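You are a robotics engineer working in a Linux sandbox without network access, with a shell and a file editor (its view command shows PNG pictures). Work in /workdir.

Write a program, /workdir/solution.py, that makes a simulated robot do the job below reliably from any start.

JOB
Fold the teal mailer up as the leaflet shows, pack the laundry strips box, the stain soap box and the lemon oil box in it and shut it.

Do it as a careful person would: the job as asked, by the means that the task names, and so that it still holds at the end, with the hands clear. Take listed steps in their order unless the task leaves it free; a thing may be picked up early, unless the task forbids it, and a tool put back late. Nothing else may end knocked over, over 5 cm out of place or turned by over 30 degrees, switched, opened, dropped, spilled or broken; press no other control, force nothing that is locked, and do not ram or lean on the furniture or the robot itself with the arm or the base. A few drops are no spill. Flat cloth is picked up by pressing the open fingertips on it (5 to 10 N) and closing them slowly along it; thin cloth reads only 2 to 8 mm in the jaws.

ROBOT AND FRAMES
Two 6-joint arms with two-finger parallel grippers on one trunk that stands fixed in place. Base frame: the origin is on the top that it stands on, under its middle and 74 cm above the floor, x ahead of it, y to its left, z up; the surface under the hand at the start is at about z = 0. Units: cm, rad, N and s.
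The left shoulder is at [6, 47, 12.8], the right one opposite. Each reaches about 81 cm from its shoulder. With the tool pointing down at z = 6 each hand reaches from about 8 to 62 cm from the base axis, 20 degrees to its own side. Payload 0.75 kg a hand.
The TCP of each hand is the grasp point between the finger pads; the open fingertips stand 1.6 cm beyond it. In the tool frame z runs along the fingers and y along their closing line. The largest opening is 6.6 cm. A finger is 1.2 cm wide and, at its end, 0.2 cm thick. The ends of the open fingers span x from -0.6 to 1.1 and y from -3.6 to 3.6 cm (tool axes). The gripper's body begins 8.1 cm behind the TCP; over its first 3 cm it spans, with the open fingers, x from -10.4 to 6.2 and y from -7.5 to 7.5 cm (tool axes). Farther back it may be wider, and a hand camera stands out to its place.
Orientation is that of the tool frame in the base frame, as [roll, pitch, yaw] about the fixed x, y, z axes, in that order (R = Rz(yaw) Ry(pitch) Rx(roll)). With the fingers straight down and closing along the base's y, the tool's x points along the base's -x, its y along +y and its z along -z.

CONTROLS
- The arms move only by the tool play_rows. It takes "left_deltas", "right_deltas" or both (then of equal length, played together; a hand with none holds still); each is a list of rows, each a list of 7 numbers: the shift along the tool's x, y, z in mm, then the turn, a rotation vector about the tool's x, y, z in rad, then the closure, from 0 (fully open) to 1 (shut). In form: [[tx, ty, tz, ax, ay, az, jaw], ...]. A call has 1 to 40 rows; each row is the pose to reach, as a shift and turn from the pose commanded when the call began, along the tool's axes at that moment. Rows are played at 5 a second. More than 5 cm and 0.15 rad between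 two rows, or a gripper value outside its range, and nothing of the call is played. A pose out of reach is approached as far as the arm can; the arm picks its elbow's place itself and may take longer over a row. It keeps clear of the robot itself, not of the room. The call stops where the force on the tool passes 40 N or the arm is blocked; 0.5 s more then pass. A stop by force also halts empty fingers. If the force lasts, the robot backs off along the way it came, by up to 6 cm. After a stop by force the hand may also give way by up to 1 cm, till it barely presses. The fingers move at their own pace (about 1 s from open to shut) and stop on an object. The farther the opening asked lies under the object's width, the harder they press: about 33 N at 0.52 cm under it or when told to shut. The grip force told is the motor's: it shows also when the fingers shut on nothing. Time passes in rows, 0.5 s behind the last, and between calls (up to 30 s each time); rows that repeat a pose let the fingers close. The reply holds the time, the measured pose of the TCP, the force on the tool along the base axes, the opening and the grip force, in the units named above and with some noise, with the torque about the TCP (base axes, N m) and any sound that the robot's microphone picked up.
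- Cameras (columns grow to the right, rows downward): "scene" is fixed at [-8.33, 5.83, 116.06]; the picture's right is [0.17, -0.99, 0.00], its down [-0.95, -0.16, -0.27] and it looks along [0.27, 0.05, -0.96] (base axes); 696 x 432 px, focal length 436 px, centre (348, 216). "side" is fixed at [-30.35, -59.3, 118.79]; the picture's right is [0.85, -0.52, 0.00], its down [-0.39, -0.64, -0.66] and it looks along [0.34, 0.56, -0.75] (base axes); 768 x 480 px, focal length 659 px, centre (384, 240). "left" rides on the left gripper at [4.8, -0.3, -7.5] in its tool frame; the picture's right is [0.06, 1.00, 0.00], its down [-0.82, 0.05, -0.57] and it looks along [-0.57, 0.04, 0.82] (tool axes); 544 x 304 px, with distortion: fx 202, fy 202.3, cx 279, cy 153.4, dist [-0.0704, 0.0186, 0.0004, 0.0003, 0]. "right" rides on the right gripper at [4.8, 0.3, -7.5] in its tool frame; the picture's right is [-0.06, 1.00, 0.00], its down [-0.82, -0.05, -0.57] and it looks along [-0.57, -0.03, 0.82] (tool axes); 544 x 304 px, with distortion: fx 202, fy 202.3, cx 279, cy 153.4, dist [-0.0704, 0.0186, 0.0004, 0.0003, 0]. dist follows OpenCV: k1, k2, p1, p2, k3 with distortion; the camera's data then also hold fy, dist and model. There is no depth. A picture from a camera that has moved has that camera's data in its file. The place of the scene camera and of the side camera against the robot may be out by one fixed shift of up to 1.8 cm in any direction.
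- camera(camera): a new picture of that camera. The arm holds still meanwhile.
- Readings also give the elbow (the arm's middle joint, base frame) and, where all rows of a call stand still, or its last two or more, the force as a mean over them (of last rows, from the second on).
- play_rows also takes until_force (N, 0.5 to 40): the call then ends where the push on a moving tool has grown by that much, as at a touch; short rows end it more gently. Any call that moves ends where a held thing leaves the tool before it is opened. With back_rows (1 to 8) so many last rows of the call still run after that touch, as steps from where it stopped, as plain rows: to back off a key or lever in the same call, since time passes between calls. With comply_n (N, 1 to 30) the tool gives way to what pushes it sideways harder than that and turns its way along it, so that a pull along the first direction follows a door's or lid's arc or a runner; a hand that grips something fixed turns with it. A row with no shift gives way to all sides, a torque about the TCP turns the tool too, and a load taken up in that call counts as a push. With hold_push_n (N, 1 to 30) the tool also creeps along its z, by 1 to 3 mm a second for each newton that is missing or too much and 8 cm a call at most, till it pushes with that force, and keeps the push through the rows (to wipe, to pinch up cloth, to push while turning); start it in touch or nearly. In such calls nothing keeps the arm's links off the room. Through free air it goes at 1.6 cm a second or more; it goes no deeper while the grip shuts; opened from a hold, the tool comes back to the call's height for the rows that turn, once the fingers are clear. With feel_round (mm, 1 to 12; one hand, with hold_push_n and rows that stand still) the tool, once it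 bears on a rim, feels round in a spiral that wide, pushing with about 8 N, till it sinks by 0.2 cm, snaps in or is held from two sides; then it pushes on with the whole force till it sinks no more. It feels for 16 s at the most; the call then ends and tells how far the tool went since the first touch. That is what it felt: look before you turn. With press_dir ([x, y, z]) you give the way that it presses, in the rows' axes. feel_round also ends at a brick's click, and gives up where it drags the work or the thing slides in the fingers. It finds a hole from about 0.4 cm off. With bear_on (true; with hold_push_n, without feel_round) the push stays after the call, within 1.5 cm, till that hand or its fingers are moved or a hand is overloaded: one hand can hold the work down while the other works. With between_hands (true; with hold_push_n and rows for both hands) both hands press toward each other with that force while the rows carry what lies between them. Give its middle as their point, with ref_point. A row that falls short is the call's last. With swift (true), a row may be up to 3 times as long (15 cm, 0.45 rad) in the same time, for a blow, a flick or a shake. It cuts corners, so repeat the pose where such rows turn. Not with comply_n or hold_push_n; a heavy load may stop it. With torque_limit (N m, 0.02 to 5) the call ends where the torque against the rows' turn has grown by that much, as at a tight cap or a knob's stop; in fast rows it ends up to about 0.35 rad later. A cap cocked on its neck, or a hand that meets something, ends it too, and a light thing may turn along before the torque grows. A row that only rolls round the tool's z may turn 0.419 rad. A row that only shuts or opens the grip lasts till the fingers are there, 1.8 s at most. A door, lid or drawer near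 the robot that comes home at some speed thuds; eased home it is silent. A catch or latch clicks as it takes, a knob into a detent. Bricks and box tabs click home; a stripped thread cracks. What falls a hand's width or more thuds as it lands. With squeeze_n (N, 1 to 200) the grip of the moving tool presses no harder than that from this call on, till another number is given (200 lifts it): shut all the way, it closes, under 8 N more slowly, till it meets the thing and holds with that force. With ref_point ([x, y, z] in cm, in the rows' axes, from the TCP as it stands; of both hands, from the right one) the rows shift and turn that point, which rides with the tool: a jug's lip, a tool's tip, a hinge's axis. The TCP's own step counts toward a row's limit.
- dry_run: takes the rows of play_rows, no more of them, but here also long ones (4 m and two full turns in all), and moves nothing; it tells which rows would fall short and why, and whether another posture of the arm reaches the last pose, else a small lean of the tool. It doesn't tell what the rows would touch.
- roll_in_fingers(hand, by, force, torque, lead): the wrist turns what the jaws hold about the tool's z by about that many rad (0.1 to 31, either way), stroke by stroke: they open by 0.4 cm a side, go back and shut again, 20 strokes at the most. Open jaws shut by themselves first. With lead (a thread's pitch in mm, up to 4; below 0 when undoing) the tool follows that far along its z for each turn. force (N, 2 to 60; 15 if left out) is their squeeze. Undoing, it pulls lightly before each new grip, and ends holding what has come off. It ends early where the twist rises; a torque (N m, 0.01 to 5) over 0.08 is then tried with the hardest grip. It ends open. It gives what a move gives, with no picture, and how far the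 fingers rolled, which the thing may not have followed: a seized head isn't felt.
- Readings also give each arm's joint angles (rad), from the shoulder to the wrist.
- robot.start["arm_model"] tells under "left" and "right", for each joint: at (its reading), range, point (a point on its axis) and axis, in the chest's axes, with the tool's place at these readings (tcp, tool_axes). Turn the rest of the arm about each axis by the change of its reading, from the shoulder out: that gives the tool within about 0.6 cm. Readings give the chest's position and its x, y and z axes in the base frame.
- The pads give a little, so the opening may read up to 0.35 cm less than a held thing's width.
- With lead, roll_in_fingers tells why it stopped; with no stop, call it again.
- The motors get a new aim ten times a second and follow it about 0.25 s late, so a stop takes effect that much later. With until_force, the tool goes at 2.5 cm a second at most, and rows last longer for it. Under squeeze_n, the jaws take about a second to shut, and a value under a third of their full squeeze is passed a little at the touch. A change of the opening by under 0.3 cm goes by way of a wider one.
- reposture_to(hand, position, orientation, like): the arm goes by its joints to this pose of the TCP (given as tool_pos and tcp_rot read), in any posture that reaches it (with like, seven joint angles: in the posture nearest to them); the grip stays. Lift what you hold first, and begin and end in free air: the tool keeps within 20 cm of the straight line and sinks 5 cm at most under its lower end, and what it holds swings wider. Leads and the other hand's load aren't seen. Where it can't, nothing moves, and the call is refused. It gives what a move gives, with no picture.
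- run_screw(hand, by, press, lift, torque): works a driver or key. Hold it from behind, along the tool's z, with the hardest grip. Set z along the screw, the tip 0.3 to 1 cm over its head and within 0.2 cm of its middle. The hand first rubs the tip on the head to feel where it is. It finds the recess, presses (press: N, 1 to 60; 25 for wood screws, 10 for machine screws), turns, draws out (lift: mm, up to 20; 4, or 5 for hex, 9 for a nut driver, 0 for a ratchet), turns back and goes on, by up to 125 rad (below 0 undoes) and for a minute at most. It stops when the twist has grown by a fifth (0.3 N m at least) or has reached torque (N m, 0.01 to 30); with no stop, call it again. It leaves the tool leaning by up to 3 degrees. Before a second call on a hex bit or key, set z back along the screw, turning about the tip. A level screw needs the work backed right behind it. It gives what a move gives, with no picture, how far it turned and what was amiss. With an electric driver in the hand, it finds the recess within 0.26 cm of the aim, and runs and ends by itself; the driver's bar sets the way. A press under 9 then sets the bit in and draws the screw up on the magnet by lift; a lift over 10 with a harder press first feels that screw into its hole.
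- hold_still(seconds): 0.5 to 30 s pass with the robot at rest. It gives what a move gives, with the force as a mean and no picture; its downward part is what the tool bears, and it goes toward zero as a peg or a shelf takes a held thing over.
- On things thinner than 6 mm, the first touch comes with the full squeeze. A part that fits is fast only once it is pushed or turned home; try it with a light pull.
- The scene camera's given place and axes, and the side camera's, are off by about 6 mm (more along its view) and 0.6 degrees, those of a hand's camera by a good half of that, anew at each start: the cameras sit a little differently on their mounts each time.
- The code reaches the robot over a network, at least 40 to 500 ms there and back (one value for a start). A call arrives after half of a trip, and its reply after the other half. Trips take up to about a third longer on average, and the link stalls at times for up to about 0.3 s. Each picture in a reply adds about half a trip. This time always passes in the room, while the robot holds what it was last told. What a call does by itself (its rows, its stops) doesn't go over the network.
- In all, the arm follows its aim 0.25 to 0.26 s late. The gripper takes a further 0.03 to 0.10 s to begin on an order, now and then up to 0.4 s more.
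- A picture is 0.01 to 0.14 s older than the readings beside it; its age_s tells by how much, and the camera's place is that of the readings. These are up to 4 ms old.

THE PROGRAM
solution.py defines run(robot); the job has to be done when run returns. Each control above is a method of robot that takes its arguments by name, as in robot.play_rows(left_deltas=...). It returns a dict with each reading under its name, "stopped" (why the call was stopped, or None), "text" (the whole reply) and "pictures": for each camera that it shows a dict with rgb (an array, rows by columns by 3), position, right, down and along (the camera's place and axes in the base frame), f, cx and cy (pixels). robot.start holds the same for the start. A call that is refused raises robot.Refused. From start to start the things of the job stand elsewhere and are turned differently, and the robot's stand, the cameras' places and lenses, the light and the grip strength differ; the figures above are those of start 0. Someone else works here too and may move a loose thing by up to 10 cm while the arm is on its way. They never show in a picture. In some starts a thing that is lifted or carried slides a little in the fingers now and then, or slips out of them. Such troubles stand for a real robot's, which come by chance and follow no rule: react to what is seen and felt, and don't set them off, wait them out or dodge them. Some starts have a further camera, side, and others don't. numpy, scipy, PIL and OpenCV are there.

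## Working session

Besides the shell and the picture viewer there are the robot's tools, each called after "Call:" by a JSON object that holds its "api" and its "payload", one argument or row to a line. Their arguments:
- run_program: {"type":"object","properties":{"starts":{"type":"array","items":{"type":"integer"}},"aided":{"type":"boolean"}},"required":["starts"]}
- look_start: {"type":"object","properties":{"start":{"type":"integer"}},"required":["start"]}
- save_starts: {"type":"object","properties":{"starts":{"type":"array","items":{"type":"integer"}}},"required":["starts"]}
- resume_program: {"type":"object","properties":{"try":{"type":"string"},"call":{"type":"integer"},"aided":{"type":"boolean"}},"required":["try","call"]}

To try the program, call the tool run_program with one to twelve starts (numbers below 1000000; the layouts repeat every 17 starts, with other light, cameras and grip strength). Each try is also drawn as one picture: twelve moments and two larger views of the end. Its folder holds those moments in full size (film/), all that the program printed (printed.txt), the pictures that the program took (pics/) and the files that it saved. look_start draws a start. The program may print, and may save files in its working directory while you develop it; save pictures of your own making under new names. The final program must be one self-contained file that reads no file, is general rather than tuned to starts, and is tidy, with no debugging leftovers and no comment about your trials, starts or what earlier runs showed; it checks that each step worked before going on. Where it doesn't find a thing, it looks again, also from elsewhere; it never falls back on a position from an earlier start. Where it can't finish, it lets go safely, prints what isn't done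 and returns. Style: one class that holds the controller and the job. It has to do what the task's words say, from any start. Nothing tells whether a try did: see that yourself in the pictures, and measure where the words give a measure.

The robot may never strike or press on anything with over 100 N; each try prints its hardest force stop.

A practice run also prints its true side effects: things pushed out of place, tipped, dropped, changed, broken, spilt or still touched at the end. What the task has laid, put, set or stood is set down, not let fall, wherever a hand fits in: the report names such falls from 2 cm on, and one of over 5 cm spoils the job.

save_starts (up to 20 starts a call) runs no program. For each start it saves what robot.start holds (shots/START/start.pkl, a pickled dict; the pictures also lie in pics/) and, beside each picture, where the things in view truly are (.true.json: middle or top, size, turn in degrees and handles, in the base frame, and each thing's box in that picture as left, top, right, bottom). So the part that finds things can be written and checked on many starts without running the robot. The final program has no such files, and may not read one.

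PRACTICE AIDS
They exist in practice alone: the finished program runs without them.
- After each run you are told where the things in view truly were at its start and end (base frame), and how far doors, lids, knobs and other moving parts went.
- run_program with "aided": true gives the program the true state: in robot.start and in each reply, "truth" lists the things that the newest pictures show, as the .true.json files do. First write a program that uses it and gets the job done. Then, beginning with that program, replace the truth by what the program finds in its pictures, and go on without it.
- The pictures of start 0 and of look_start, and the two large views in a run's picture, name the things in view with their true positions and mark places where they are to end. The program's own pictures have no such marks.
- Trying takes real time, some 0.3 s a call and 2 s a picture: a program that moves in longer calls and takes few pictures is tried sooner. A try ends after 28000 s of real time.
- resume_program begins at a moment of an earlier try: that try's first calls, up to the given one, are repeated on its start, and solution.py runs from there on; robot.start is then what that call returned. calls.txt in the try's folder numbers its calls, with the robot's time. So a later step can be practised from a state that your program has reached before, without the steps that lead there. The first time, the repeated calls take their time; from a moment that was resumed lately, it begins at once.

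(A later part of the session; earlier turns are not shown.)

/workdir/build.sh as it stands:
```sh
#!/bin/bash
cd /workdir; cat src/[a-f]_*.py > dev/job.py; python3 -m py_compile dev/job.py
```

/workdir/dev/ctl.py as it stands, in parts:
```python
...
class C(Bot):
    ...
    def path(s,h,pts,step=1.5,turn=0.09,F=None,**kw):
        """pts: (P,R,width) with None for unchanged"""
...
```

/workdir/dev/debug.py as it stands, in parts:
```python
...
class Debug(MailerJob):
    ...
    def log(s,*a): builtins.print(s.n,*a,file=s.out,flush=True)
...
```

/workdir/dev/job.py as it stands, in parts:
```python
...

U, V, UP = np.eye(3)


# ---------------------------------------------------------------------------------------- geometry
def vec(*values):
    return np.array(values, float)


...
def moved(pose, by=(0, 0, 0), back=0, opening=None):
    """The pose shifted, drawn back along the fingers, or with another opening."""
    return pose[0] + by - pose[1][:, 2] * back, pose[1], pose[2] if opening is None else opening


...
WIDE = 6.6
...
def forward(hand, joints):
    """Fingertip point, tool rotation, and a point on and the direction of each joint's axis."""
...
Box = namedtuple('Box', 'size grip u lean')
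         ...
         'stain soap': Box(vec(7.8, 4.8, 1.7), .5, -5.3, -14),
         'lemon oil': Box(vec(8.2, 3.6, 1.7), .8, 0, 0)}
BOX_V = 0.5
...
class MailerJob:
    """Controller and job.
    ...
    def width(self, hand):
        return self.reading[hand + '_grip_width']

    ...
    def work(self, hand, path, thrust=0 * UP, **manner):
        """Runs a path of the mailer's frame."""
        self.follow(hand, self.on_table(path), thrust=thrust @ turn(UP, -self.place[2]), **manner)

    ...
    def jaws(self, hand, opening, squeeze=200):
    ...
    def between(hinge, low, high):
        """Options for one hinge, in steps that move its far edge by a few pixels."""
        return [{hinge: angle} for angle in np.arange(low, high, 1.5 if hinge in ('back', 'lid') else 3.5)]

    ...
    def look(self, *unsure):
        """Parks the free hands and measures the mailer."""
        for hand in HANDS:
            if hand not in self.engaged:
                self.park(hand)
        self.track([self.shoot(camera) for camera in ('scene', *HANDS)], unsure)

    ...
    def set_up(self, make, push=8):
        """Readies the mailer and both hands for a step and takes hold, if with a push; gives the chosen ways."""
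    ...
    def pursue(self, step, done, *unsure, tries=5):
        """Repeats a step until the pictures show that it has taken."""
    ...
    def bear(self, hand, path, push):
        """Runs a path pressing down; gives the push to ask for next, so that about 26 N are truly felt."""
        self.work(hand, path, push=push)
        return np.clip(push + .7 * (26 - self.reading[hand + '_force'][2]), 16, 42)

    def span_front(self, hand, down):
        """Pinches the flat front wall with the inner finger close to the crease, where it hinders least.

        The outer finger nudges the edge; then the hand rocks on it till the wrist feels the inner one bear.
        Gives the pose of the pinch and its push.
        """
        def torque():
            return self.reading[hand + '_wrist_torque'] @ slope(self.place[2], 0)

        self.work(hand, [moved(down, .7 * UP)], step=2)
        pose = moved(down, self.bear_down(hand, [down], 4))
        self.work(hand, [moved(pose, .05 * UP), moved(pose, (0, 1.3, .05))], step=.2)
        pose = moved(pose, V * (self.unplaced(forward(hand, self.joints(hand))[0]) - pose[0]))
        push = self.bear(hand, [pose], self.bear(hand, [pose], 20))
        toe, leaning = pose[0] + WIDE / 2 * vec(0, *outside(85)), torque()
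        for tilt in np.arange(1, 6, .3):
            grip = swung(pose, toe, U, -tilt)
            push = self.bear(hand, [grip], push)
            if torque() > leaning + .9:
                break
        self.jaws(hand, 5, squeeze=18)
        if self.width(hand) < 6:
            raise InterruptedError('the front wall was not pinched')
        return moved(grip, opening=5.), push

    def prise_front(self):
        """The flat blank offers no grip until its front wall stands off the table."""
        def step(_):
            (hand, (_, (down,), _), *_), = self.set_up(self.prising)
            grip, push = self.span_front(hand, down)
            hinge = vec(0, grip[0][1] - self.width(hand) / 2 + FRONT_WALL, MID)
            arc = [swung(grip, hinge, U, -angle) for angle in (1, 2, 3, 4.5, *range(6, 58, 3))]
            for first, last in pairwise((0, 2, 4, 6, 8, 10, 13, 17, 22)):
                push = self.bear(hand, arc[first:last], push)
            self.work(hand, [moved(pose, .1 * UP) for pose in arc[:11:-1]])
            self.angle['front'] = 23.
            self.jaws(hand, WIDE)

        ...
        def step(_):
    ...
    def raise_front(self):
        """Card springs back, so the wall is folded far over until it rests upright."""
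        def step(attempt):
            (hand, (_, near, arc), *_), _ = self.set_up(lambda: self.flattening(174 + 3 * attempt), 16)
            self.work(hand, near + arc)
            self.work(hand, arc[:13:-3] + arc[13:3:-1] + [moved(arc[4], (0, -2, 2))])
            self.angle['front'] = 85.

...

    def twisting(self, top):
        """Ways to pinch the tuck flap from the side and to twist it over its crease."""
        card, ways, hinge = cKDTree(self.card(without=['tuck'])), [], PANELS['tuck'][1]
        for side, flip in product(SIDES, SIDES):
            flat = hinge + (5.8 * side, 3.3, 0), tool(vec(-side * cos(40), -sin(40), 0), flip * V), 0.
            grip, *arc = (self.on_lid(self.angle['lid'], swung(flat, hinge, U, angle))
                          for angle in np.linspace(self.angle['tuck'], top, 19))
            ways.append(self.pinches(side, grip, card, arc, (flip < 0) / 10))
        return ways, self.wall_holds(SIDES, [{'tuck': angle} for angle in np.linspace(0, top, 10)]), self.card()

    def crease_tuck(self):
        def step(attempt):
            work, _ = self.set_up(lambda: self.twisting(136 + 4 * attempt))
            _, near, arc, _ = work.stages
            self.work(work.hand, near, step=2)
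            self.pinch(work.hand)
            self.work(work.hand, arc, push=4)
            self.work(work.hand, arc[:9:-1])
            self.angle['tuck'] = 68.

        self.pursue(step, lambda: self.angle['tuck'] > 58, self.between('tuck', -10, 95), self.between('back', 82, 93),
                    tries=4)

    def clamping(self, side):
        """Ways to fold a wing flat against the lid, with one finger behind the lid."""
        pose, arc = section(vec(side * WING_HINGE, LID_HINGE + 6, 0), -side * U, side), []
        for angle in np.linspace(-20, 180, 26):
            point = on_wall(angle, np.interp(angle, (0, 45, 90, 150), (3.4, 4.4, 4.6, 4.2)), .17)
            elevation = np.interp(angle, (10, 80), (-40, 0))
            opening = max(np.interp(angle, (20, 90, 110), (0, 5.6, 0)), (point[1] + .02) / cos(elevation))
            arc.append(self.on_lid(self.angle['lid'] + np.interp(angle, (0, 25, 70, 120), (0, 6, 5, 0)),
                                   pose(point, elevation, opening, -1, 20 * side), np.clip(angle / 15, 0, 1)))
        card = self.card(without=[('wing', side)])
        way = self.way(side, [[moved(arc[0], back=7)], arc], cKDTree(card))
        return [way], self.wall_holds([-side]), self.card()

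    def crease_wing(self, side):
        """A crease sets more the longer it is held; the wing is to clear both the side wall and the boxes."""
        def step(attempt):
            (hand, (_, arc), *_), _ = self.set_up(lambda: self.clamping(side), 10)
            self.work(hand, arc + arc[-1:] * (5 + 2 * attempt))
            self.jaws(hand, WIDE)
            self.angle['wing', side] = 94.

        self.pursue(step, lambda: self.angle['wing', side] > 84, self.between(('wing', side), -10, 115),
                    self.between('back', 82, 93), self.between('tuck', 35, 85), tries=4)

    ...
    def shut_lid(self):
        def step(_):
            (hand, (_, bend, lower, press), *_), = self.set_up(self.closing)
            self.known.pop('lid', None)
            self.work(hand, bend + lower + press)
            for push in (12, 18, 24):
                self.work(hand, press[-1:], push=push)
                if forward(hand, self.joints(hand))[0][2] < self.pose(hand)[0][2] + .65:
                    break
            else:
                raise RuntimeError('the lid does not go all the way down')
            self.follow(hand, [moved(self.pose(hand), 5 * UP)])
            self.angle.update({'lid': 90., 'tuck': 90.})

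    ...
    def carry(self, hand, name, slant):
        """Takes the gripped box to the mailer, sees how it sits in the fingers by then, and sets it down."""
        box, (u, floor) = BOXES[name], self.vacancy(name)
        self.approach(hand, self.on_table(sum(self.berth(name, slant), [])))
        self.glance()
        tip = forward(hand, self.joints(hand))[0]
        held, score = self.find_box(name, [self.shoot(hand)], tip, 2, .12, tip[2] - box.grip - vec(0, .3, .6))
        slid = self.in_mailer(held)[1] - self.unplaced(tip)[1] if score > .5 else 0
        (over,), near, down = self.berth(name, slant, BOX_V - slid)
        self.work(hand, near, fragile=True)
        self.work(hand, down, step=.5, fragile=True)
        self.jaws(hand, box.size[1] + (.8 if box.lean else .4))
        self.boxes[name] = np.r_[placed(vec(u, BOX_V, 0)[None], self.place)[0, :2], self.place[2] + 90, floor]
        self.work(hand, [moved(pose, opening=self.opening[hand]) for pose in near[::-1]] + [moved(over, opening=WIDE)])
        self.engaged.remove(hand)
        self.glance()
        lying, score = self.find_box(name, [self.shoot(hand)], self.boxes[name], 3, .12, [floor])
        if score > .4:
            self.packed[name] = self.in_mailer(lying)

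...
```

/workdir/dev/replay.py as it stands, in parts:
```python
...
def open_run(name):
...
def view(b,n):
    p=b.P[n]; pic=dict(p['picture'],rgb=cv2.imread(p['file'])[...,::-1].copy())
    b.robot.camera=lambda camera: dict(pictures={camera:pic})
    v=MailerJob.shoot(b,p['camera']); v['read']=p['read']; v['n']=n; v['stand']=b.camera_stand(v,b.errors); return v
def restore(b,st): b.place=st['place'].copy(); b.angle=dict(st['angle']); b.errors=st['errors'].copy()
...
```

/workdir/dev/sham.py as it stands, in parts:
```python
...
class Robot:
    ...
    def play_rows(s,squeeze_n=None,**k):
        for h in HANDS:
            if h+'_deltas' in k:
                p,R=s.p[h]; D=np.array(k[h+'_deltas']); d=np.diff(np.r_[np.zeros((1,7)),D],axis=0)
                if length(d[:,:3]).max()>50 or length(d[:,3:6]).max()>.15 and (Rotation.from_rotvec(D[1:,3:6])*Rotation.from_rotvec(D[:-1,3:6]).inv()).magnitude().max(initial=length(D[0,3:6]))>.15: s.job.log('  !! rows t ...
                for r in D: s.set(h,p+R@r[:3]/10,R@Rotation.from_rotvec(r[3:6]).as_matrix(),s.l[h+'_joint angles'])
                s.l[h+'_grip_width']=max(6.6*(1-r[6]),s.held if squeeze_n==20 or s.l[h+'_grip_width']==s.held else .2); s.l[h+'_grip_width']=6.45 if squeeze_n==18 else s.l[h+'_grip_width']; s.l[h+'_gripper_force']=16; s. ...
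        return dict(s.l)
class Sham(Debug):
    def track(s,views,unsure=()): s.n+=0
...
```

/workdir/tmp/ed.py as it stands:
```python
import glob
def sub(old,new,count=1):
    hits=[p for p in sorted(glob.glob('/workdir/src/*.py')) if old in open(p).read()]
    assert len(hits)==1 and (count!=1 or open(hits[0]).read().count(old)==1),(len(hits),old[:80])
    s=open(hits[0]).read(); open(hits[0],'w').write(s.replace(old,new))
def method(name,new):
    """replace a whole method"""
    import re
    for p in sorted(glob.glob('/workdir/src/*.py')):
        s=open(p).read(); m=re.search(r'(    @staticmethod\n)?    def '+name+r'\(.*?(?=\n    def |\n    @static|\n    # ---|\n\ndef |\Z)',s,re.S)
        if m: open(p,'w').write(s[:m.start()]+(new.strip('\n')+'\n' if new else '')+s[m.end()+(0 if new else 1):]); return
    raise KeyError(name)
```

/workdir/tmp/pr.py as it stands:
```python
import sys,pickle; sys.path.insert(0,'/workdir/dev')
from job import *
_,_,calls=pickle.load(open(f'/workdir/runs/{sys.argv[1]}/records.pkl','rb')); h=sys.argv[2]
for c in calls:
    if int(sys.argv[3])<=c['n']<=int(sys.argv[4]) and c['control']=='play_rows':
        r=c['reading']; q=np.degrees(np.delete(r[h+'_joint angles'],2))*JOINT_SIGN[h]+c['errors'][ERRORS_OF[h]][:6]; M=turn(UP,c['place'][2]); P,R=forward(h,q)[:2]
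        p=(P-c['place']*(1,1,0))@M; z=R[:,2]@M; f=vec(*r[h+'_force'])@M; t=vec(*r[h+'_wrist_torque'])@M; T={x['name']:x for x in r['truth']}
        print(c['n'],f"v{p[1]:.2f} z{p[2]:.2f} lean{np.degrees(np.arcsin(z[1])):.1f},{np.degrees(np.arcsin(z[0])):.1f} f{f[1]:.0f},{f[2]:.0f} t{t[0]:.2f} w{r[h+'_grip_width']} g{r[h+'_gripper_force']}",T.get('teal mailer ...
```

```bash
cd /workdir/tmp; cat > p.py <<'EOF'
from ed import *
sub('''so that about 26 N are truly felt."""''','''so that about 28 N are truly felt."""''')
sub("push + .7 * (26 - self","push + .7 * (28 - self")
sub("def span_front(self, hand, down):","def span_front(self, hand, down, squeeze):")
sub("self.jaws(hand, 5, squeeze=18)","self.jaws(hand, 5, squeeze)")
sub('''        def step(_):
            (hand, (_, (down,), _), *_), = self.set_up(self.prising)
            grip, push = self.span_front(hand, down)''','''        def step(attempt):
            (hand, (_, (down,), _), *_), = self.set_up(self.prising)
            grip, push = self.span_front(hand, down, (23, 27, 20, 30)[attempt % 4])''')
sub('''                push = self.bear(hand, arc[first:last], push)
''','''                push = self.bear(hand, arc[first:last], push)
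                if self.width(hand) < 5.1 and last < 13:
                    raise InterruptedError('the front wall slipped from the fingers')
''')
# wings
sub("np.interp(angle, (0, 45, 90, 150), (3.4, 4.4, 4.6, 4.2))","np.interp(angle, (0, 45, 90, 150), (4.4, 4.6, 4.6, 4.2))")
sub('''            self.work(hand, arc + arc[-1:] * (5 + 2 * attempt))
''','''            self.work(hand, arc + arc[-1:] * CFG_DWELL[0] + [moved(arc[-1], opening=WIDE)] * CFG_DWELL[1])
''')
sub("U, V, UP = np.eye(3)\n","U, V, UP = np.eye(3)\nCFG_DWELL = [0, 0]\n")
EOF
python p.py; cd ..; ./build.sh; sed -i 's/squeeze_n==18/squeeze_n in(23,27,30)/' dev/sham.py
cat > tmp/lid.py <<'EOF'
import sys; sys.path.insert(0,'/workdir/dev')
from replay import *
import re
for run in sys.argv[1:]:
    b=open_run(run); L=open(b.dir+'/log.txt').read(); a,e=(int(re.search(rf'(\d+) == {k} ',L).group(1)) for k in (13,16))
    b.known.pop('lid',None); carry=None
    for rec in b.recs:
        if a<rec['ns'][-1]<=e and not rec.get('learn'):
            restore(b,rec['before'])
            if carry: b.angle.update(carry)
            vs=[view(b,n) for n in rec['ns']]; uns=[o for o in rec['unsure'] if 'back' not in o[0]]
            if rec['unsure']: uns.append([{'back':x,'lid':y} for x in np.arange(83,92,2) for y in range(0,19,2)])
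            MailerJob.track(b,vs,uns); T=rec['truth']; carry={k:b.angle[k] for k in('back','lid')}
            g=lambda k:T.get('teal mailer '+k,{}).get('now',np.nan); A=rec['after']['angle']
            print(run,rec['ns'][-1],len(rec['unsure']),f"old B{A['back']:.0f} new B{b.angle['back']:.1f} L{b.angle['lid']:.1f} T{b.angle['tuck']:.0f} wR{b.angle['wing',1]:.0f} wL{b.angle['wing',-1]:.0f} | true B{g('back wall')} L{g('lid')} T{g('tuck flap'):.0f} wR{g('right lid wing'):.0f} wL{g('left lid wing'):.0f}",flush=True)
EOF
(OMP_NUM_THREADS=1 python tmp/lid.py 083_start28 083_start32 083_start33 > tmp/l1.txt 2>&1 & OMP_NUM_THREADS=1 python tmp/lid.py 083_start21 083_start18 > tmp/l2.txt 2>&1; wait); cat tmp/l1.txt tmp/l2.txt
```

```text
083_start28 584 0 old B88 new B87.6 L2.9 T8 wR-0 wL0 | true B86.6 L6.0 T0 wR-1 wLnan
083_start28 597 0 old B88 new B87.9 L2.7 T9 wR-1 wL1 | true B86.6 L6.2 T0 wR-1 wL0
083_start28 605 0 old B89 new B88.9 L2.8 T4 wR0 wL1 | true B86.6 L6.2 T0 wR-1 wL0
083_start28 627 2 old B90 new B87.2 L5.9 T71 wR-5 wL-3 | true B84.1 L8.7 T70 wR-1 wL0
083_start28 632 0 old B90 new B87.3 L5.5 T69 wR-5 wL-6 | true B84.1 L8.7 T70 wR-1 wLnan
083_start28 646 0 old B90 new B87.4 L6.1 T68 wR-7 wL-4 | true B84.1 L8.5 T70 wR-1 wL0
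083_start28 654 0 old B90 new B86.4 L6.8 T71 wR-5 wL-2 | true B84.1 L8.5 T70 wR-1 wL0
083_start28 675 3 old B91 new B94.7 L8.9 T65 wR10 wL-1 | true B91.1 L12.0 T68 wR14 wL0
083_start28 683 0 old B92 new B91.6 L12.7 T53 wR36 wL-0 | true B91.1 L12.0 T68 wR14 wL0
083_start28 704 3 old B94 new B88.2 L11.6 T63 wR101 wL1 | true B88.3 L8.1 T68 wR97 wL0
083_start28 712 0 old B95 new B90.4 L8.3 T64 wR103 wL-3 | true B88.3 L8.1 T68 wR97 wL0
083_start28 726 0 old B94 new B89.0 L8.9 T68 wR100 wL-4 | true B88.3 L8.5 T68 wR97 wL0
083_start28 738 0 old B94 new B88.4 L10.0 T69 wR107 wL-4 | true B88.3 L8.5 T68 wR97 wL0
083_start28 758 3 old B97 new B86.9 L17.9 T65 wR99 wL13 | true B89.7 L12.1 T68 wR97 wL11
083_start28 769 0 old B97 new B88.9 L15.1 T67 wR96 wL7 | true B89.7 L12.1 T68 wR97 wL11
083_start28 789 3 old B98 new B89.5 L15.3 T65 wR100 wL10 | true B90.4 L12.0 T67 wR97 wL13
083_start28 800 0 old B99 new B87.1 L19.0 T70 wR96 wL5 | true B90.4 L12.0 T67 wR97 wL13
083_start28 824 3 old B98 new B88.4 L16.6 T64 wR99 wL14 | true B90.3 L12.0 T67 wR97 wL16
083_start28 833 0 old B99 new B87.1 L18.7 T70 wR96 wL8 | true B90.3 L12.0 T67 wR97 wL16
083_start28 855 3 old B93 new B86.0 L12.7 T65 wR99 wL98 | true B87.6 L8.2 T67 wR97 wL99
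083_start32 562 0 old B90 new B90.4 L1.5 T6 wR2 wL1 | true B89.1 L3.7 T0 wR0 wLnan
083_start32 575 0 old B90 new B90.4 L0.8 T5 wR1 wL-0 | true B89.1 L3.7 T0 wR0 wL0
083_start32 583 0 old B91 new B91.0 L1.7 T2 wR1 wL1 | true B89.1 L3.7 T0 wR0 wL0
083_start32 605 2 old B91 new B88.7 L5.9 T69 wR-2 wL-3 | true B87.2 L6.1 T71 wR0 wL0
083_start32 610 0 old B91 new B88.7 L5.6 T71 wR-2 wL-5 | true B87.2 L6.1 T71 wR0 wLnan
083_start32 625 0 old B91 new B89.3 L4.9 T69 wR-5 wL-4 | true B87.2 L6.0 T71 wR0 wL0
083_start32 636 0 old B91 new B89.5 L4.1 T72 wR-2 wL-1 | true B87.2 L6.0 T71 wR0 wL0
083_start32 660 3 old B91 new B87.3 L7.1 T66 wR98 wL-5 | true B88.2 L3.2 T71 wR97 wL0
083_start32 670 0 old B90 new B88.4 L4.7 T71 wR97 wL-1 | true B88.2 L3.2 T71 wR97 wL0
083_start32 689 3 old B89 new B85.4 L9.2 T66 wR100 wL96 | true B87.9 L3.3 T70 wR97 wL97
083_start33 573 0 old B85 new B87.3 L-1.4 T4 wR2 wL-0 | true B86.5 L-0.2 T0 wR0 wLnan
083_start33 587 0 old B85 new B88.6 L-3.7 T4 wR1 wL2 | true B86.5 L-0.0 T0 wR0 wL0
083_start33 596 0 old B85 new B89.0 L-3.4 T3 wR2 wL1 | true B86.5 L-0.0 T0 wR0 wL0
083_start33 618 2 old B88 new B89.8 L-1.1 T68 wR-5 wL-3 | true B86.4 L1.3 T71 wR0 wL0
083_start33 628 0 old B87 new B88.5 L-0.5 T71 wR-2 wL-1 | true B86.4 L1.3 T71 wR0 wL0
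083_start33 647 3 old B90 new B91.6 L-0.5 T70 wR95 wL-0 | true B91.0 L-1.2 T70 wR96 wL0
083_start33 652 0 old B90 new B93.8 L-3.7 T71 wR96 wL-2 | true B91.0 L-1.2 T70 wR96 wLnan
083_start33 665 0 old B90 new B92.1 L-0.6 T69 wR96 wL-1 | true B90.9 L-0.7 T70 wR96 wL0
083_start33 673 0 old B90 new B91.9 L-0.5 T69 wR97 wL-2 | true B90.9 L-0.7 T70 wR96 wL0
083_start33 692 3 old B90 new B90.7 L1.0 T66 wR96 wL98 | true B90.8 L-1.2 T68 wR96 wL96
083_start21 774 0 old B86 new B86.0 L2.6 T4 wR-1 wL2 | true B85.4 L4.2 T0 wR0 wL0
083_start21 788 0 old B87 new B86.5 L2.3 T6 wR-0 wL1 | true B85.4 L4.2 T0 wR0 wL0
083_start21 797 0 old B87 new B87.0 L2.3 T6 wR-1 wL0 | true B85.4 L4.2 T0 wR0 wL0
083_start21 819 2 old B88 new B88.3 L1.4 T72 wR-4 wL-2 | true B84.7 L5.9 T70 wR0 wL0
083_start21 827 0 old B88 new B86.4 L3.9 T72 wR0 wL-1 | true B84.7 L5.9 T70 wR0 wL0
083_start21 847 3 old B95 new B91.3 L8.1 T66 wR14 wL3 | true B91.1 L6.9 T68 wR16 wL0
083_start21 859 0 old B95 new B90.4 L8.1 T69 wR14 wL-0 | true B91.1 L6.9 T68 wR16 wL0
083_start21 879 3 old B93 new B90.6 L5.2 T68 wR97 wL3 | true B90.7 L4.0 T68 wR97 wL0
083_start21 887 0 old B93 new B90.4 L5.3 T68 wR96 wL1 | true B90.7 L4.0 T68 wR97 wL0
083_start21 903 0 old B93 new B92.3 L3.4 T68 wR98 wL-1 | true B90.6 L4.4 T68 wR97 wL0
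083_start21 911 0 old B93 new B91.8 L4.0 T69 wR98 wL0 | true B90.6 L4.4 T68 wR97 wL0
083_start21 933 3 old B92 new B90.7 L4.7 T68 wR98 wL97 | true B90.2 L4.0 T68 wR97 wL97
083_start18 674 0 old B87 new B88.1 L0.7 T6 wR1 wL-1 | true B86.9 L3.1 T0 wR0 wL0
083_start18 691 0 old B87 new B88.7 L-0.8 T5 wR0 wL2 | true B86.9 L3.1 T0 wR0 wL0
083_start18 702 0 old B88 new B89.1 L-0.3 T4 wR2 wL1 | true B86.9 L3.1 T0 wR0 wL0
083_start18 728 2 old B89 new B89.5 L0.5 T72 wR-4 wL0 | true B86.5 L3.8 T70 wR0 wL0
083_start18 734 0 old B88 new B88.6 L1.4 T70 wR-4 wL2 | true Bnan L3.8 T70 wR0 wL0
083_start18 748 0 old B88 new B88.5 L1.4 T71 wR-2 wL-0 | true B86.5 L3.9 T70 wR0 wL0
083_start18 758 0 old B89 new B88.0 L3.1 T70 wR-2 wL-1 | true B86.5 L3.9 T70 wR0 wL0
083_start18 778 3 old B91 new B90.5 L2.1 T69 wR99 wL-1 | true B89.8 L2.2 T70 wR96 wL0
083_start18 784 0 old B91 new B90.1 L2.7 T69 wR98 wL-2 | true B89.8 L2.2 T70 wR96 wL0
083_start18 801 0 old B91 new B90.2 L3.5 T67 wR98 wL-2 | true B89.8 L2.4 T70 wR96 wL0
083_start18 810 0 old B91 new B89.7 L4.3 T68 wR98 wL-1 | true B89.8 L2.4 T70 wR96 wL0
083_start18 832 3 old B91 new B87.8 L8.7 T62 wR103 wL100 | true B89.8 L2.2 T69 wR96 wL97
```

```bash
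cd /workdir/tmp; grep -c CFG_DWELL ../src/*.py; cat > p.py <<'EOF'
from ed import *
sub('''    def twisting(self, top):''','''    @staticmethod
    def leaning():
        """Options for the upright back wall and lid, which work on the flaps bends forward."""
        return [{'back': back, 'lid': lid} for back, lid in product(range(83, 92, 2), range(0, 19, 2))]

    def twisting(self, top):''')
sub('''        self.pursue(step, lambda: self.angle['tuck'] > 58, self.between('tuck', -10, 95), self.between('back', 82, 93),
                    tries=4)
''','''        del self.known['lid']
        self.pursue(step, lambda: self.angle['tuck'] > 58, self.between('tuck', -10, 95), self.leaning())
''')
sub('''                    self.between('back', 82, 93), self.between('tuck', 35, 85), tries=4)''','''                    self.between('tuck', 35, 85), self.leaning(), tries=6)''')
sub('''            self.known.pop('lid', None)
''','')
sub("Box(vec(8.2, 3.6, 1.7), .8, 0, 0)","Box(vec(8.2, 3.6, 1.7), 1., 0, 0)")
sub("(.8 if box.lean else .4)","(.8 if box.lean else .25)")
EOF
python p.py; cd ..; ./build.sh
cat > tmp/e_w0.py <<'EOF'
job.CFG_DWELL[:]=[0,0]; b.known.pop('lid',None); b.look(b.leaning()); b.run()
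EOF
cat > tmp/e_w1.py <<'EOF'
job.CFG_DWELL[:]=[0,4]; b.known.pop('lid',None); b.look(b.leaning()); b.run()
EOF
cat > dev/cfg.json <<'EOF'
{"png":1,"jobs":[{"at":["083_start25",73],"cp":1,"last":1},{"at":["083_start28",627],"cp":14,"exp":"/workdir/tmp/e_w1.py"},{"at":["083_start21",819],"cp":14,"exp":"/workdir/tmp/e_w0.py"}]}
EOF
cat solution.py; ls runs | tail -5
```

```text
../src/a_base.py:1
../src/b_arms.py:0
../src/c_eyes.py:0
../src/d_plan.py:0
../src/e_fold.py:1
../src/f_pack.py:0
import sys
sys.path.insert(0,'/workdir/dev')
def run(robot):
    import debug
    debug.main(robot)
083_start28
083_start29
083_start30
083_start32
083_start33
```

Call:
{"api": "resume_program", "payload": {
  "try": "083_start25",
  "call": 73,
  "aided": true
}}

```text
start 25: the program ran to its end; ended at 221 s after 58 calls; force stops 0; side effects: none; picture: runs/084_start25/film.png
truly, at the start (base frame, cm): teal mailer middle [8.5, 25.8, 0.2], turned -61.0 degrees; laundry strips box middle [10.3, -20.3, 1.7], turned 50.0 degrees; teal mailer inside top [8.9, 26.0, 0.3], turned -61.0 degrees; stain soap box middle [17.3, -26.1, 1.8], turned 50.0 degrees; lemon oil box middle [23.9, -31.6, 1.8], turned 50.0 degrees; teal mailer right back ear middle [23.4, 19.4, 0.2], turned to 0.0 degrees (shut 90.0, open 0.0); teal mailer right lid wing middle [31.6, 25.2, 0.2], turned to 0.0 degrees (shut 90.0, open 0.0); teal mailer right inner wall middle [19.1, 7.0, 0.2], turned to 0.0 degrees (shut 90.0, open 0.0); teal mailer right wall top middle [17.2, 10.3, 0.2], turned to 0.0 degrees (shut 90.0, open 0.0); teal mailer right outer wall middle [15.3, 13.7, 0.2], turned to 0.0 degrees (shut 90.0, open 0.0); small black board middle [17.1, -25.9, 0.5], turned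 50.0 degrees; teal mailer lid middle [25.7, 35.5, 0.2], turned to -0.0 degrees (shut 90.0, open 0.0); teal mailer back wall middle [17.2, 30.7, 0.2], turned to -0.0 degrees (shut 90.0, open 0.0); teal mailer tuck flap middle [34.0, 40.1, 0.2], turned to -0.0 degrees (shut 90.0, open 0.0); teal mailer right front ear middle [6.3, 9.8, 0.2], turned to -0.0 degrees (shut 90.0, open 0.0); teal mailer front wall middle [-0.1, 21.0, 0.2], turned to 0.0 degrees (shut 90.0, open 0.0)
truly, at the end (base frame, cm): teal mailer middle [27.6, 15.1, 0.2], turned -57.0 degrees; laundry strips box middle [10.3, -20.3, 1.7], turned 50.0 degrees; teal mailer inside top [27.9, 15.3, 0.3], turned -57.0 degrees; stain soap box middle [17.3, -26.1, 1.8], turned 50.0 degrees; lemon oil box middle [23.9, -31.6, 1.8], turned 50.0 degrees; teal mailer left front ear middle [12.5, 20.7, 1.6], turned to 0.0 degrees (shut 90.0, open 0.0); teal mailer right front ear middle [26.7, -0.9, 1.6], turned to 0.2 degrees (shut 90.0, open 0.0); teal mailer right outer wall middle [35.2, 3.5, 0.2], turned to 0.3 degrees (shut 90.0, open 0.0); teal mailer left outer wall middle [19.9, 26.7, 0.2], turned to 0.2 degrees (shut 90.0, open 0.0); teal mailer right wall top middle [37.3, 0.2, 0.2], turned to -0.1 degrees (shut 90.0, open 0.0); teal mailer front wall middle [19.5, 9.8, 1.6], turned to 24.4 degrees (shut 90.0, open 0.0); teal mailer left wall top middle [17.8, 30.0, 0.2], turned to -0.0 degrees (shut 90.0, open 0.0); teal mailer right inner wall middle [39.4, -3.0, 0.2], turned to -0.0 degrees (shut 90.0, open 0.0); teal mailer left inner wall middle [15.7, 33.2, 0.2], turned to -0.0 degrees (shut 90.0, open 0.0); teal mailer right back ear middle [42.8, 9.7, 0.2], turned to 0.0 degrees (shut 90.0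, open 0.0); teal mailer left back ear middle [28.7, 31.3, 0.2], turned to 0.2 degrees (shut 90.0, open 0.0)
truly, parts that move: teal mailer right back ear turns from 90 (shut) to 0 (open) degrees: 0 at the start, 0 to 0 on the way, 0 at the end; teal mailer right lid wing turns from 90 (shut) to 0 (open) degrees: 0 at the start, 0 to 0.2 on the way, 0.2 at the end; teal mailer right inner wall turns from 90 (shut) to 0 (open) degrees: 0 at the start, 0 to 0 on the way, -0 at the end; teal mailer right wall top turns from 90 (shut) to 0 (open) degrees: 0 at the start, -0.1 to 0 on the way, -0.1 at the end; teal mailer right outer wall turns from 90 (shut) to 0 (open) degrees: 0 at the start, 0 to 0.3 on the way, 0.3 at the end; teal mailer lid turns from 90 (shut) to 0 (open) degrees: -0 at the start, -0 to -0 on the way, -0 at the end; teal mailer back wall turns from 90 (shut) to 0 (open) degrees: -0 at the start, -0.1 to -0 on the way, 0 at the end; teal mailer tuck flap turns from 90 (shut) to 0 (open) degrees: -0 at the start, -0 to -0 on the way, 0 at the end
```

```bash
cd /workdir; cat runs/084_start25/log.txt; python tmp/pr.py 084_start25 left 97 140
```

```text
76 look 24.3,16.0,-57 off -0.1,-0.2,-1 
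76 == 1 lift the front wall off the table  cpu 1
76   plan [ 28.5   15.   -57.34] c1.0 left#4/8 m1.9 r1.9
81  glance 24.3,16.0,-57 off -0.1,-0.2,-1 
85    hold l [0.  2.  0.3] [-0.36 -0.35 -0.87] w 0.0 F [ 2. -2.  4.]
93 look 26.9,15.0,-57 off -0.1,-0.2,-0 
93    slid [ 24.28  16.   -57.34] -> [ 26.9   14.99 -56.62] for [ 28.5   15.   -57.34]
93   plan stay c0.9 left#4/8 m1.9 r1.9
98  glance 26.9,14.9,-56 off -0.1,-0.1,-1 
131 look 27.7,15.3,-56 off -0.1,-0.2,-1 F=25/24
131 The mailer is folded, packed and shut.
131 cpu 5
99 v-10.70 z0.92 lean5.0,-0.0 f0,1 t-0.05 w6.58 g0.1 0.1
100 v-10.71 z0.27 lean5.0,0.1 f0,8 t-0.20 w6.57 g0.0 0.1
101 v-10.70 z0.27 lean5.0,0.0 f-0,1 t-0.21 w6.58 g0.0 0.1
102 v-10.67 z0.28 lean5.1,-0.2 f-1,3 t-0.09 w6.58 g0.1 0.1
103 v-9.25 z0.34 lean5.3,0.1 f-2,-1 t0.04 w6.58 g0.1 0.0
104 v-9.27 z0.19 lean5.0,-0.1 f-0,15 t-0.40 w6.59 g0.2 -0.0
105 v-9.28 z0.18 lean4.8,-0.1 f-1,21 t-0.60 w6.58 g0.1 -0.0
106 v-9.25 z0.12 lean3.8,-0.3 f-0,26 t-0.73 w6.55 g0.0 -0.0
107 v-9.31 z0.09 lean3.3,-0.2 f0,26 t-0.78 w6.55 g0.2 -0.0
108 v-9.26 z0.09 lean3.0,-0.2 f0,20 t-0.72 w6.56 g0.0 -0.0
109 v-9.31 z0.06 lean2.5,-0.4 f-0,27 t-0.80 w6.56 g0.1 -0.0
110 v-9.27 z0.05 lean2.4,-0.3 f-1,29 t-0.91 w6.56 g0.0 -0.0
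111 v-9.23 z0.00 lean2.3,-0.4 f-1,33 t-0.34 w6.55 g0.1 0.0
112 v-9.25 z0.08 lean2.2,-0.2 f-1,27 t-0.09 w6.55 g0.2 0.0
113 v-9.28 z0.08 lean2.1,-0.2 f-0,30 t0.70 w6.55 g0.0 0.0
114 v-9.26 z-0.02 lean2.1,-0.2 f-2,30 t1.19 w6.45 g19.4 0.1
115 v-9.22 z0.14 lean0.6,-0.2 f-2,30 t1.22 w6.45 g19.9 1.5
116 v-9.23 z0.27 lean-1.8,-0.2 f-2,28 t1.23 w6.44 g19.9 3.9
117 v-9.18 z0.56 lean-6.4,-0.4 f-2,28 t1.19 w6.44 g19.4 8.4
118 v-9.14 z0.98 lean-12.4,-0.2 f-1,27 t1.22 w6.43 g19.4 14.4
119 v-9.02 z1.34 lean-18.5,-0.3 f-1,30 t1.28 w6.43 g18.7 20.4
120 v-8.76 z1.87 lean-27.5,-0.2 f-0,35 t1.23 w6.43 g19.2 29.3
121 v-8.29 z2.54 lean-39.5,-0.2 f-0,33 t0.99 w6.44 g18.7 41.3
122 v-7.57 z3.21 lean-54.4,-0.5 f1,33 t0.69 w6.44 g18.7 56.2
123 v-8.63 z1.84 lean-28.1,-0.3 f1,-2 t-0.08 w4.99 g0.1 24.4
124 v-8.62 z1.95 lean-27.9,-0.2 f1,-2 t-0.03 w6.63 g0.1 24.4
126 v-4.63 z9.59 lean-27.9,-0.0 f-1,-2 t-0.00 w6.63 g0.0 24.4
```

Call:
{"api": "resume_program", "payload": {
  "try": "083_start28",
  "call": 627,
  "aided": true
}}

```text
start 28: the program ran to its end; ended at 1374 s after 214 calls; force stops 0; side effects: none; picture: runs/085_start28/film.png
truly, at the start (base frame, cm): teal mailer middle [4.9, 18.8, 0.2], turned -85.0 degrees; laundry strips box middle [18.1, -20.0, 1.7], turned -95.0 degrees; teal mailer inside top [5.3, 18.9, 0.3], turned -85.0 degrees; stain soap box middle [9.0, -19.1, 1.8], turned -95.0 degrees; lemon oil box middle [0.6, -18.3, 1.8], turned -95.0 degrees; teal mailer tuck flap middle [33.9, 21.6, 0.2], turned to -0.0 degrees (shut 90.0, open 0.0); teal mailer right lid wing middle [25.7, 8.9, 0.2], turned to 0.0 degrees (shut 90.0, open 0.0); teal mailer lid middle [24.5, 20.7, 0.2], turned to -0.0 degrees (shut 90.0, open 0.0); teal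 mailer right back ear middle [15.8, 6.9, 0.2], turned to 0.0 degrees (shut 90.0, open 0.0); teal mailer back wall middle [14.8, 19.8, 0.2], turned to -0.0 degrees (shut 90.0, open 0.0); teal mailer left lid wing middle [23.4, 32.5, 0.2], turned to 0.0 degrees (shut 90.0, open 0.0); small black board middle [9.3, -19.1, 0.5], turned -95.0 degrees; teal mailer left back ear middle [13.4, 32.6, 0.2], turned to 0.0 degrees (shut 90.0, open 0.0); teal mailer right outer wall middle [6.2, 5.0, 0.2], turned to 0.0 degrees (shut 90.0, open 0.0); teal mailer right wall top middle [6.5, 1.1, 0.2], turned to 0.0 degrees (shut 90.0, open 0.0); teal mailer right inner wall middle [6.9, -2.7, 0.2], turned to 0.0 degrees (shut 90.0, open 0.0)
truly, at the end (base frame, cm): teal mailer middle [31.0, 0.2, 0.2], turned -47.0 degrees; laundry strips box middle [35.0, -3.0, 1.1], turned 44.0 degrees; teal mailer inside top [31.3, 0.4, 0.3], turned -47.0 degrees; stain soap box middle [27.5, 4.9, 1.2], turned 42.0 degrees; lemon oil box middle [31.1, 0.7, 1.2], turned 43.0 degrees; teal mailer tuck flap middle [28.0, -2.6, 16.2], turned to 73.3 degrees (shut 90.0, open 0.0); teal mailer lid middle [32.9, 1.9, 12.3], turned to 35.2 degrees (shut 90.0, open 0.0); teal mailer left lid wing middle [25.2, 7.1, 10.8], turned to 94.3 degrees (shut 90.0, open 0.0); teal mailer left wall top middle [24.3, 7.5, 7.3], turned to 82.3 degrees (shut 90.0, open 0.0); teal mailer right lid wing middle [37.6, -6.4, 10.8], turned to 88.7 degrees (shut 90.0, open 0.0); teal mailer front wall middle [26.2, -4.3, 3.7], turned to 86.8 degrees (shut 90.0, open 0.0); teal mailer left inner wall middle [24.5, 7.3, 3.8], turned to 97.1 degrees (shut 90.0, open 0.0); teal mailer left front ear middle [21.5, 5.0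, 3.7], turned to 89.6 degrees (shut 90.0, open 0.0); teal mailer left outer wall middle [24.0, 7.8, 3.7], turned to 89.7 degrees (shut 90.0, open 0.0); teal mailer right wall top middle [37.8, -7.2, 7.3], turned to 81.8 degrees (shut 90.0, open 0.0); teal mailer back wall middle [35.7, 4.5, 3.7], turned to 91.1 degrees (shut 90.0, open 0.0)
truly, parts that move: teal mailer tuck flap turns from 90 (shut) to 0 (open) degrees: -0 at the start, -0 to 132 on the way, 73.3 at the end; teal mailer right lid wing turns from 90 (shut) to 0 (open) degrees: 0 at the start, -3.1 to 155.9 on the way, 88.7 at the end; teal mailer lid turns from 90 (shut) to 0 (open) degrees: -0 at the start, -15.1 to 63.6 on the way, 35.2 at the end; teal mailer right back ear turns from 90 (shut) to 0 (open) degrees: 0 at the start, 0 to 144.5 on the way, 89.6 at the end; teal mailer back wall turns from 90 (shut) to 0 (open) degrees: -0 at the start, -0.1 to 91.1 on the way, 91.1 at the end; teal mailer left lid wing turns from 90 (shut) to 0 (open) degrees: 0 at the start, 0 to 163.9 on the way, 94.3 at the end; teal mailer left back ear turns from 90 (shut) to 0 (open) degrees: 0 at the start, 0 to 139.4 on the way, 89.5 at the end; teal mailer right outer wall turns from 90 (shut) to 0 (open) degrees: 0 at the start, -0.3 to 90.3 on the way, 89.6 at the end
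```

```bash
cd /workdir; cat runs/085_start28/log.txt | cut -c1-220
```

```text
630 look 36.0,-9.9,-76 off -0.3,0.0,-0 Lid=2/9
633 look 36.0,-9.9,-76 off -0.3,0.0,-0 
633 == 14 fold the right wing  cpu 4
633   plan [  36.  -10. -105.] c1.0 right#0/1 m1.1 r1.1 left#4/6 m1.1 r1.1
638  glance 35.9,-10.0,-76 off -0.2,0.1,-0 
641    hold r [9.95 0.5  4.2 ] [ 0.    0.71 -0.71] w 0.83 F [-3. -2.  1.]
652 look 35.8,-9.9,-105 off -0.3,-0.0,0 
652    slid [ 35.98  -9.91 -75.7 ] -> [  35.76   -9.86 -105.  ] for [  36.  -10. -105.]
652   plan stay c1.0 right#0/1 m1.1 r1.1 left#0/6 m1.9 r1.9
660  glance 35.6,-10.0,-105 off -0.1,0.1,-0 
663    hold l [-9.95 -1.3   4.2 ] [ 0.    0.42 -0.91] w 0.86 F [-2.  2. 12.]
681 look 37.3,-9.7,-102 off -0.4,-0.0,-0 wR=67/60
681   plan stay c1.0 right#0/1 m1.0 r1.0 left#0/6 m1.9 r1.9
691  glance 36.9,-9.8,-102 off -0.0,0.1,-0 wR=66/60
694    hold l [-9.95 -1.3   4.2 ] [ 0.    0.42 -0.91] w 0.85 F [-2.  4. 11.]
715 look 38.4,-9.6,-98 off -0.2,-0.1,-1 Lid=11/3 Tk=61/69 wR=95/89
715 == 15 fold the left wing  cpu 13
715   plan [ 36.   0. -60.] c1.0 left#0/1 m1.2 r1.0 right#3/6 m1.1 r1.1
720  glance 38.4,-9.6,-99 off -0.2,-0.1,-0 
723    hold r [ 9.95 -1.3   4.2 ] [ 0.    0.42 -0.91] w 0.87 F [1. 1. 5.]
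734 look 36.2,0.1,-60 off -0.2,-0.0,-1 
734    slid [ 38.45  -9.63 -98.46] -> [ 36.19   0.11 -60.15] for [ 36.   0. -60.]
734   plan stay c1.0 left#0/1 m1.1 r1.0 right#3/6 m1.1 r1.1
742  glance 36.2,-0.0,-60 off -0.2,0.1,-1 Lid=10/3
745    hold r [ 9.95 -1.3   4.2 ] [ 0.    0.42 -0.91] w 0.88 F [-0. -2.  9.]
763 look 37.9,-0.7,-63 off -0.2,0.1,-0 wR=95/89 wL=76/77
763   plan [ 33.5   0.  -60. ] c1.0 left#0/1 m1.1 r1.1 right#3/6 m1.4 r1.4
768  glance 38.0,-0.7,-63 off -0.3,0.1,-0 
771    hold r [ 9.95 -1.3   4.2 ] [ 0.    0.42 -0.91] w 0.85 F [-2. -1.  2.]
781 look 33.7,-0.1,-61 off -0.3,0.0,1 
781    slid [ 37.95  -0.69 -62.86] -> [ 33.66  -0.11 -60.63] for [ 33.5   0.  -60. ]
781   plan stay c1.0 left#0/1 m1.1 r1.1 right#3/6 m1.4 r1.4
790  glance 33.6,-0.3,-60 off -0.2,0.2,-0 Lid=6/-1
793    hold r [ 9.95 -1.3   4.2 ] [ 0.    0.42 -0.91] w 0.85 F [-2. -1. 10.]
809 look 34.1,0.1,-62 off -0.2,0.1,0 wL=94/95
809 == 16 shut the lid  cpu 24
809   plan [ 31.   0. -45.] c1.0 left#6/8 m3.8 r1.1
814  glance 34.1,0.2,-62 off -0.2,0.0,-0 
817    hold l [-9.95 -1.3   4.2 ] [ 0.    0.42 -0.91] w 0.87 F [ 0. -1.  6.]
827 look 31.5,0.0,-45 off -0.3,0.1,-0 
827    slid [ 34.12   0.14 -62.02] -> [ 31.5    0.03 -44.67] for [ 31.   0. -45.]
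827   plan stay c0.8 left#6/8 m3.7 r0.8
834  glance 31.4,0.1,-45 off -0.2,-0.0,-0 
841 Stopped, since the lid does not go all the way down. Not done: shut the lid
841 cpu 29
```

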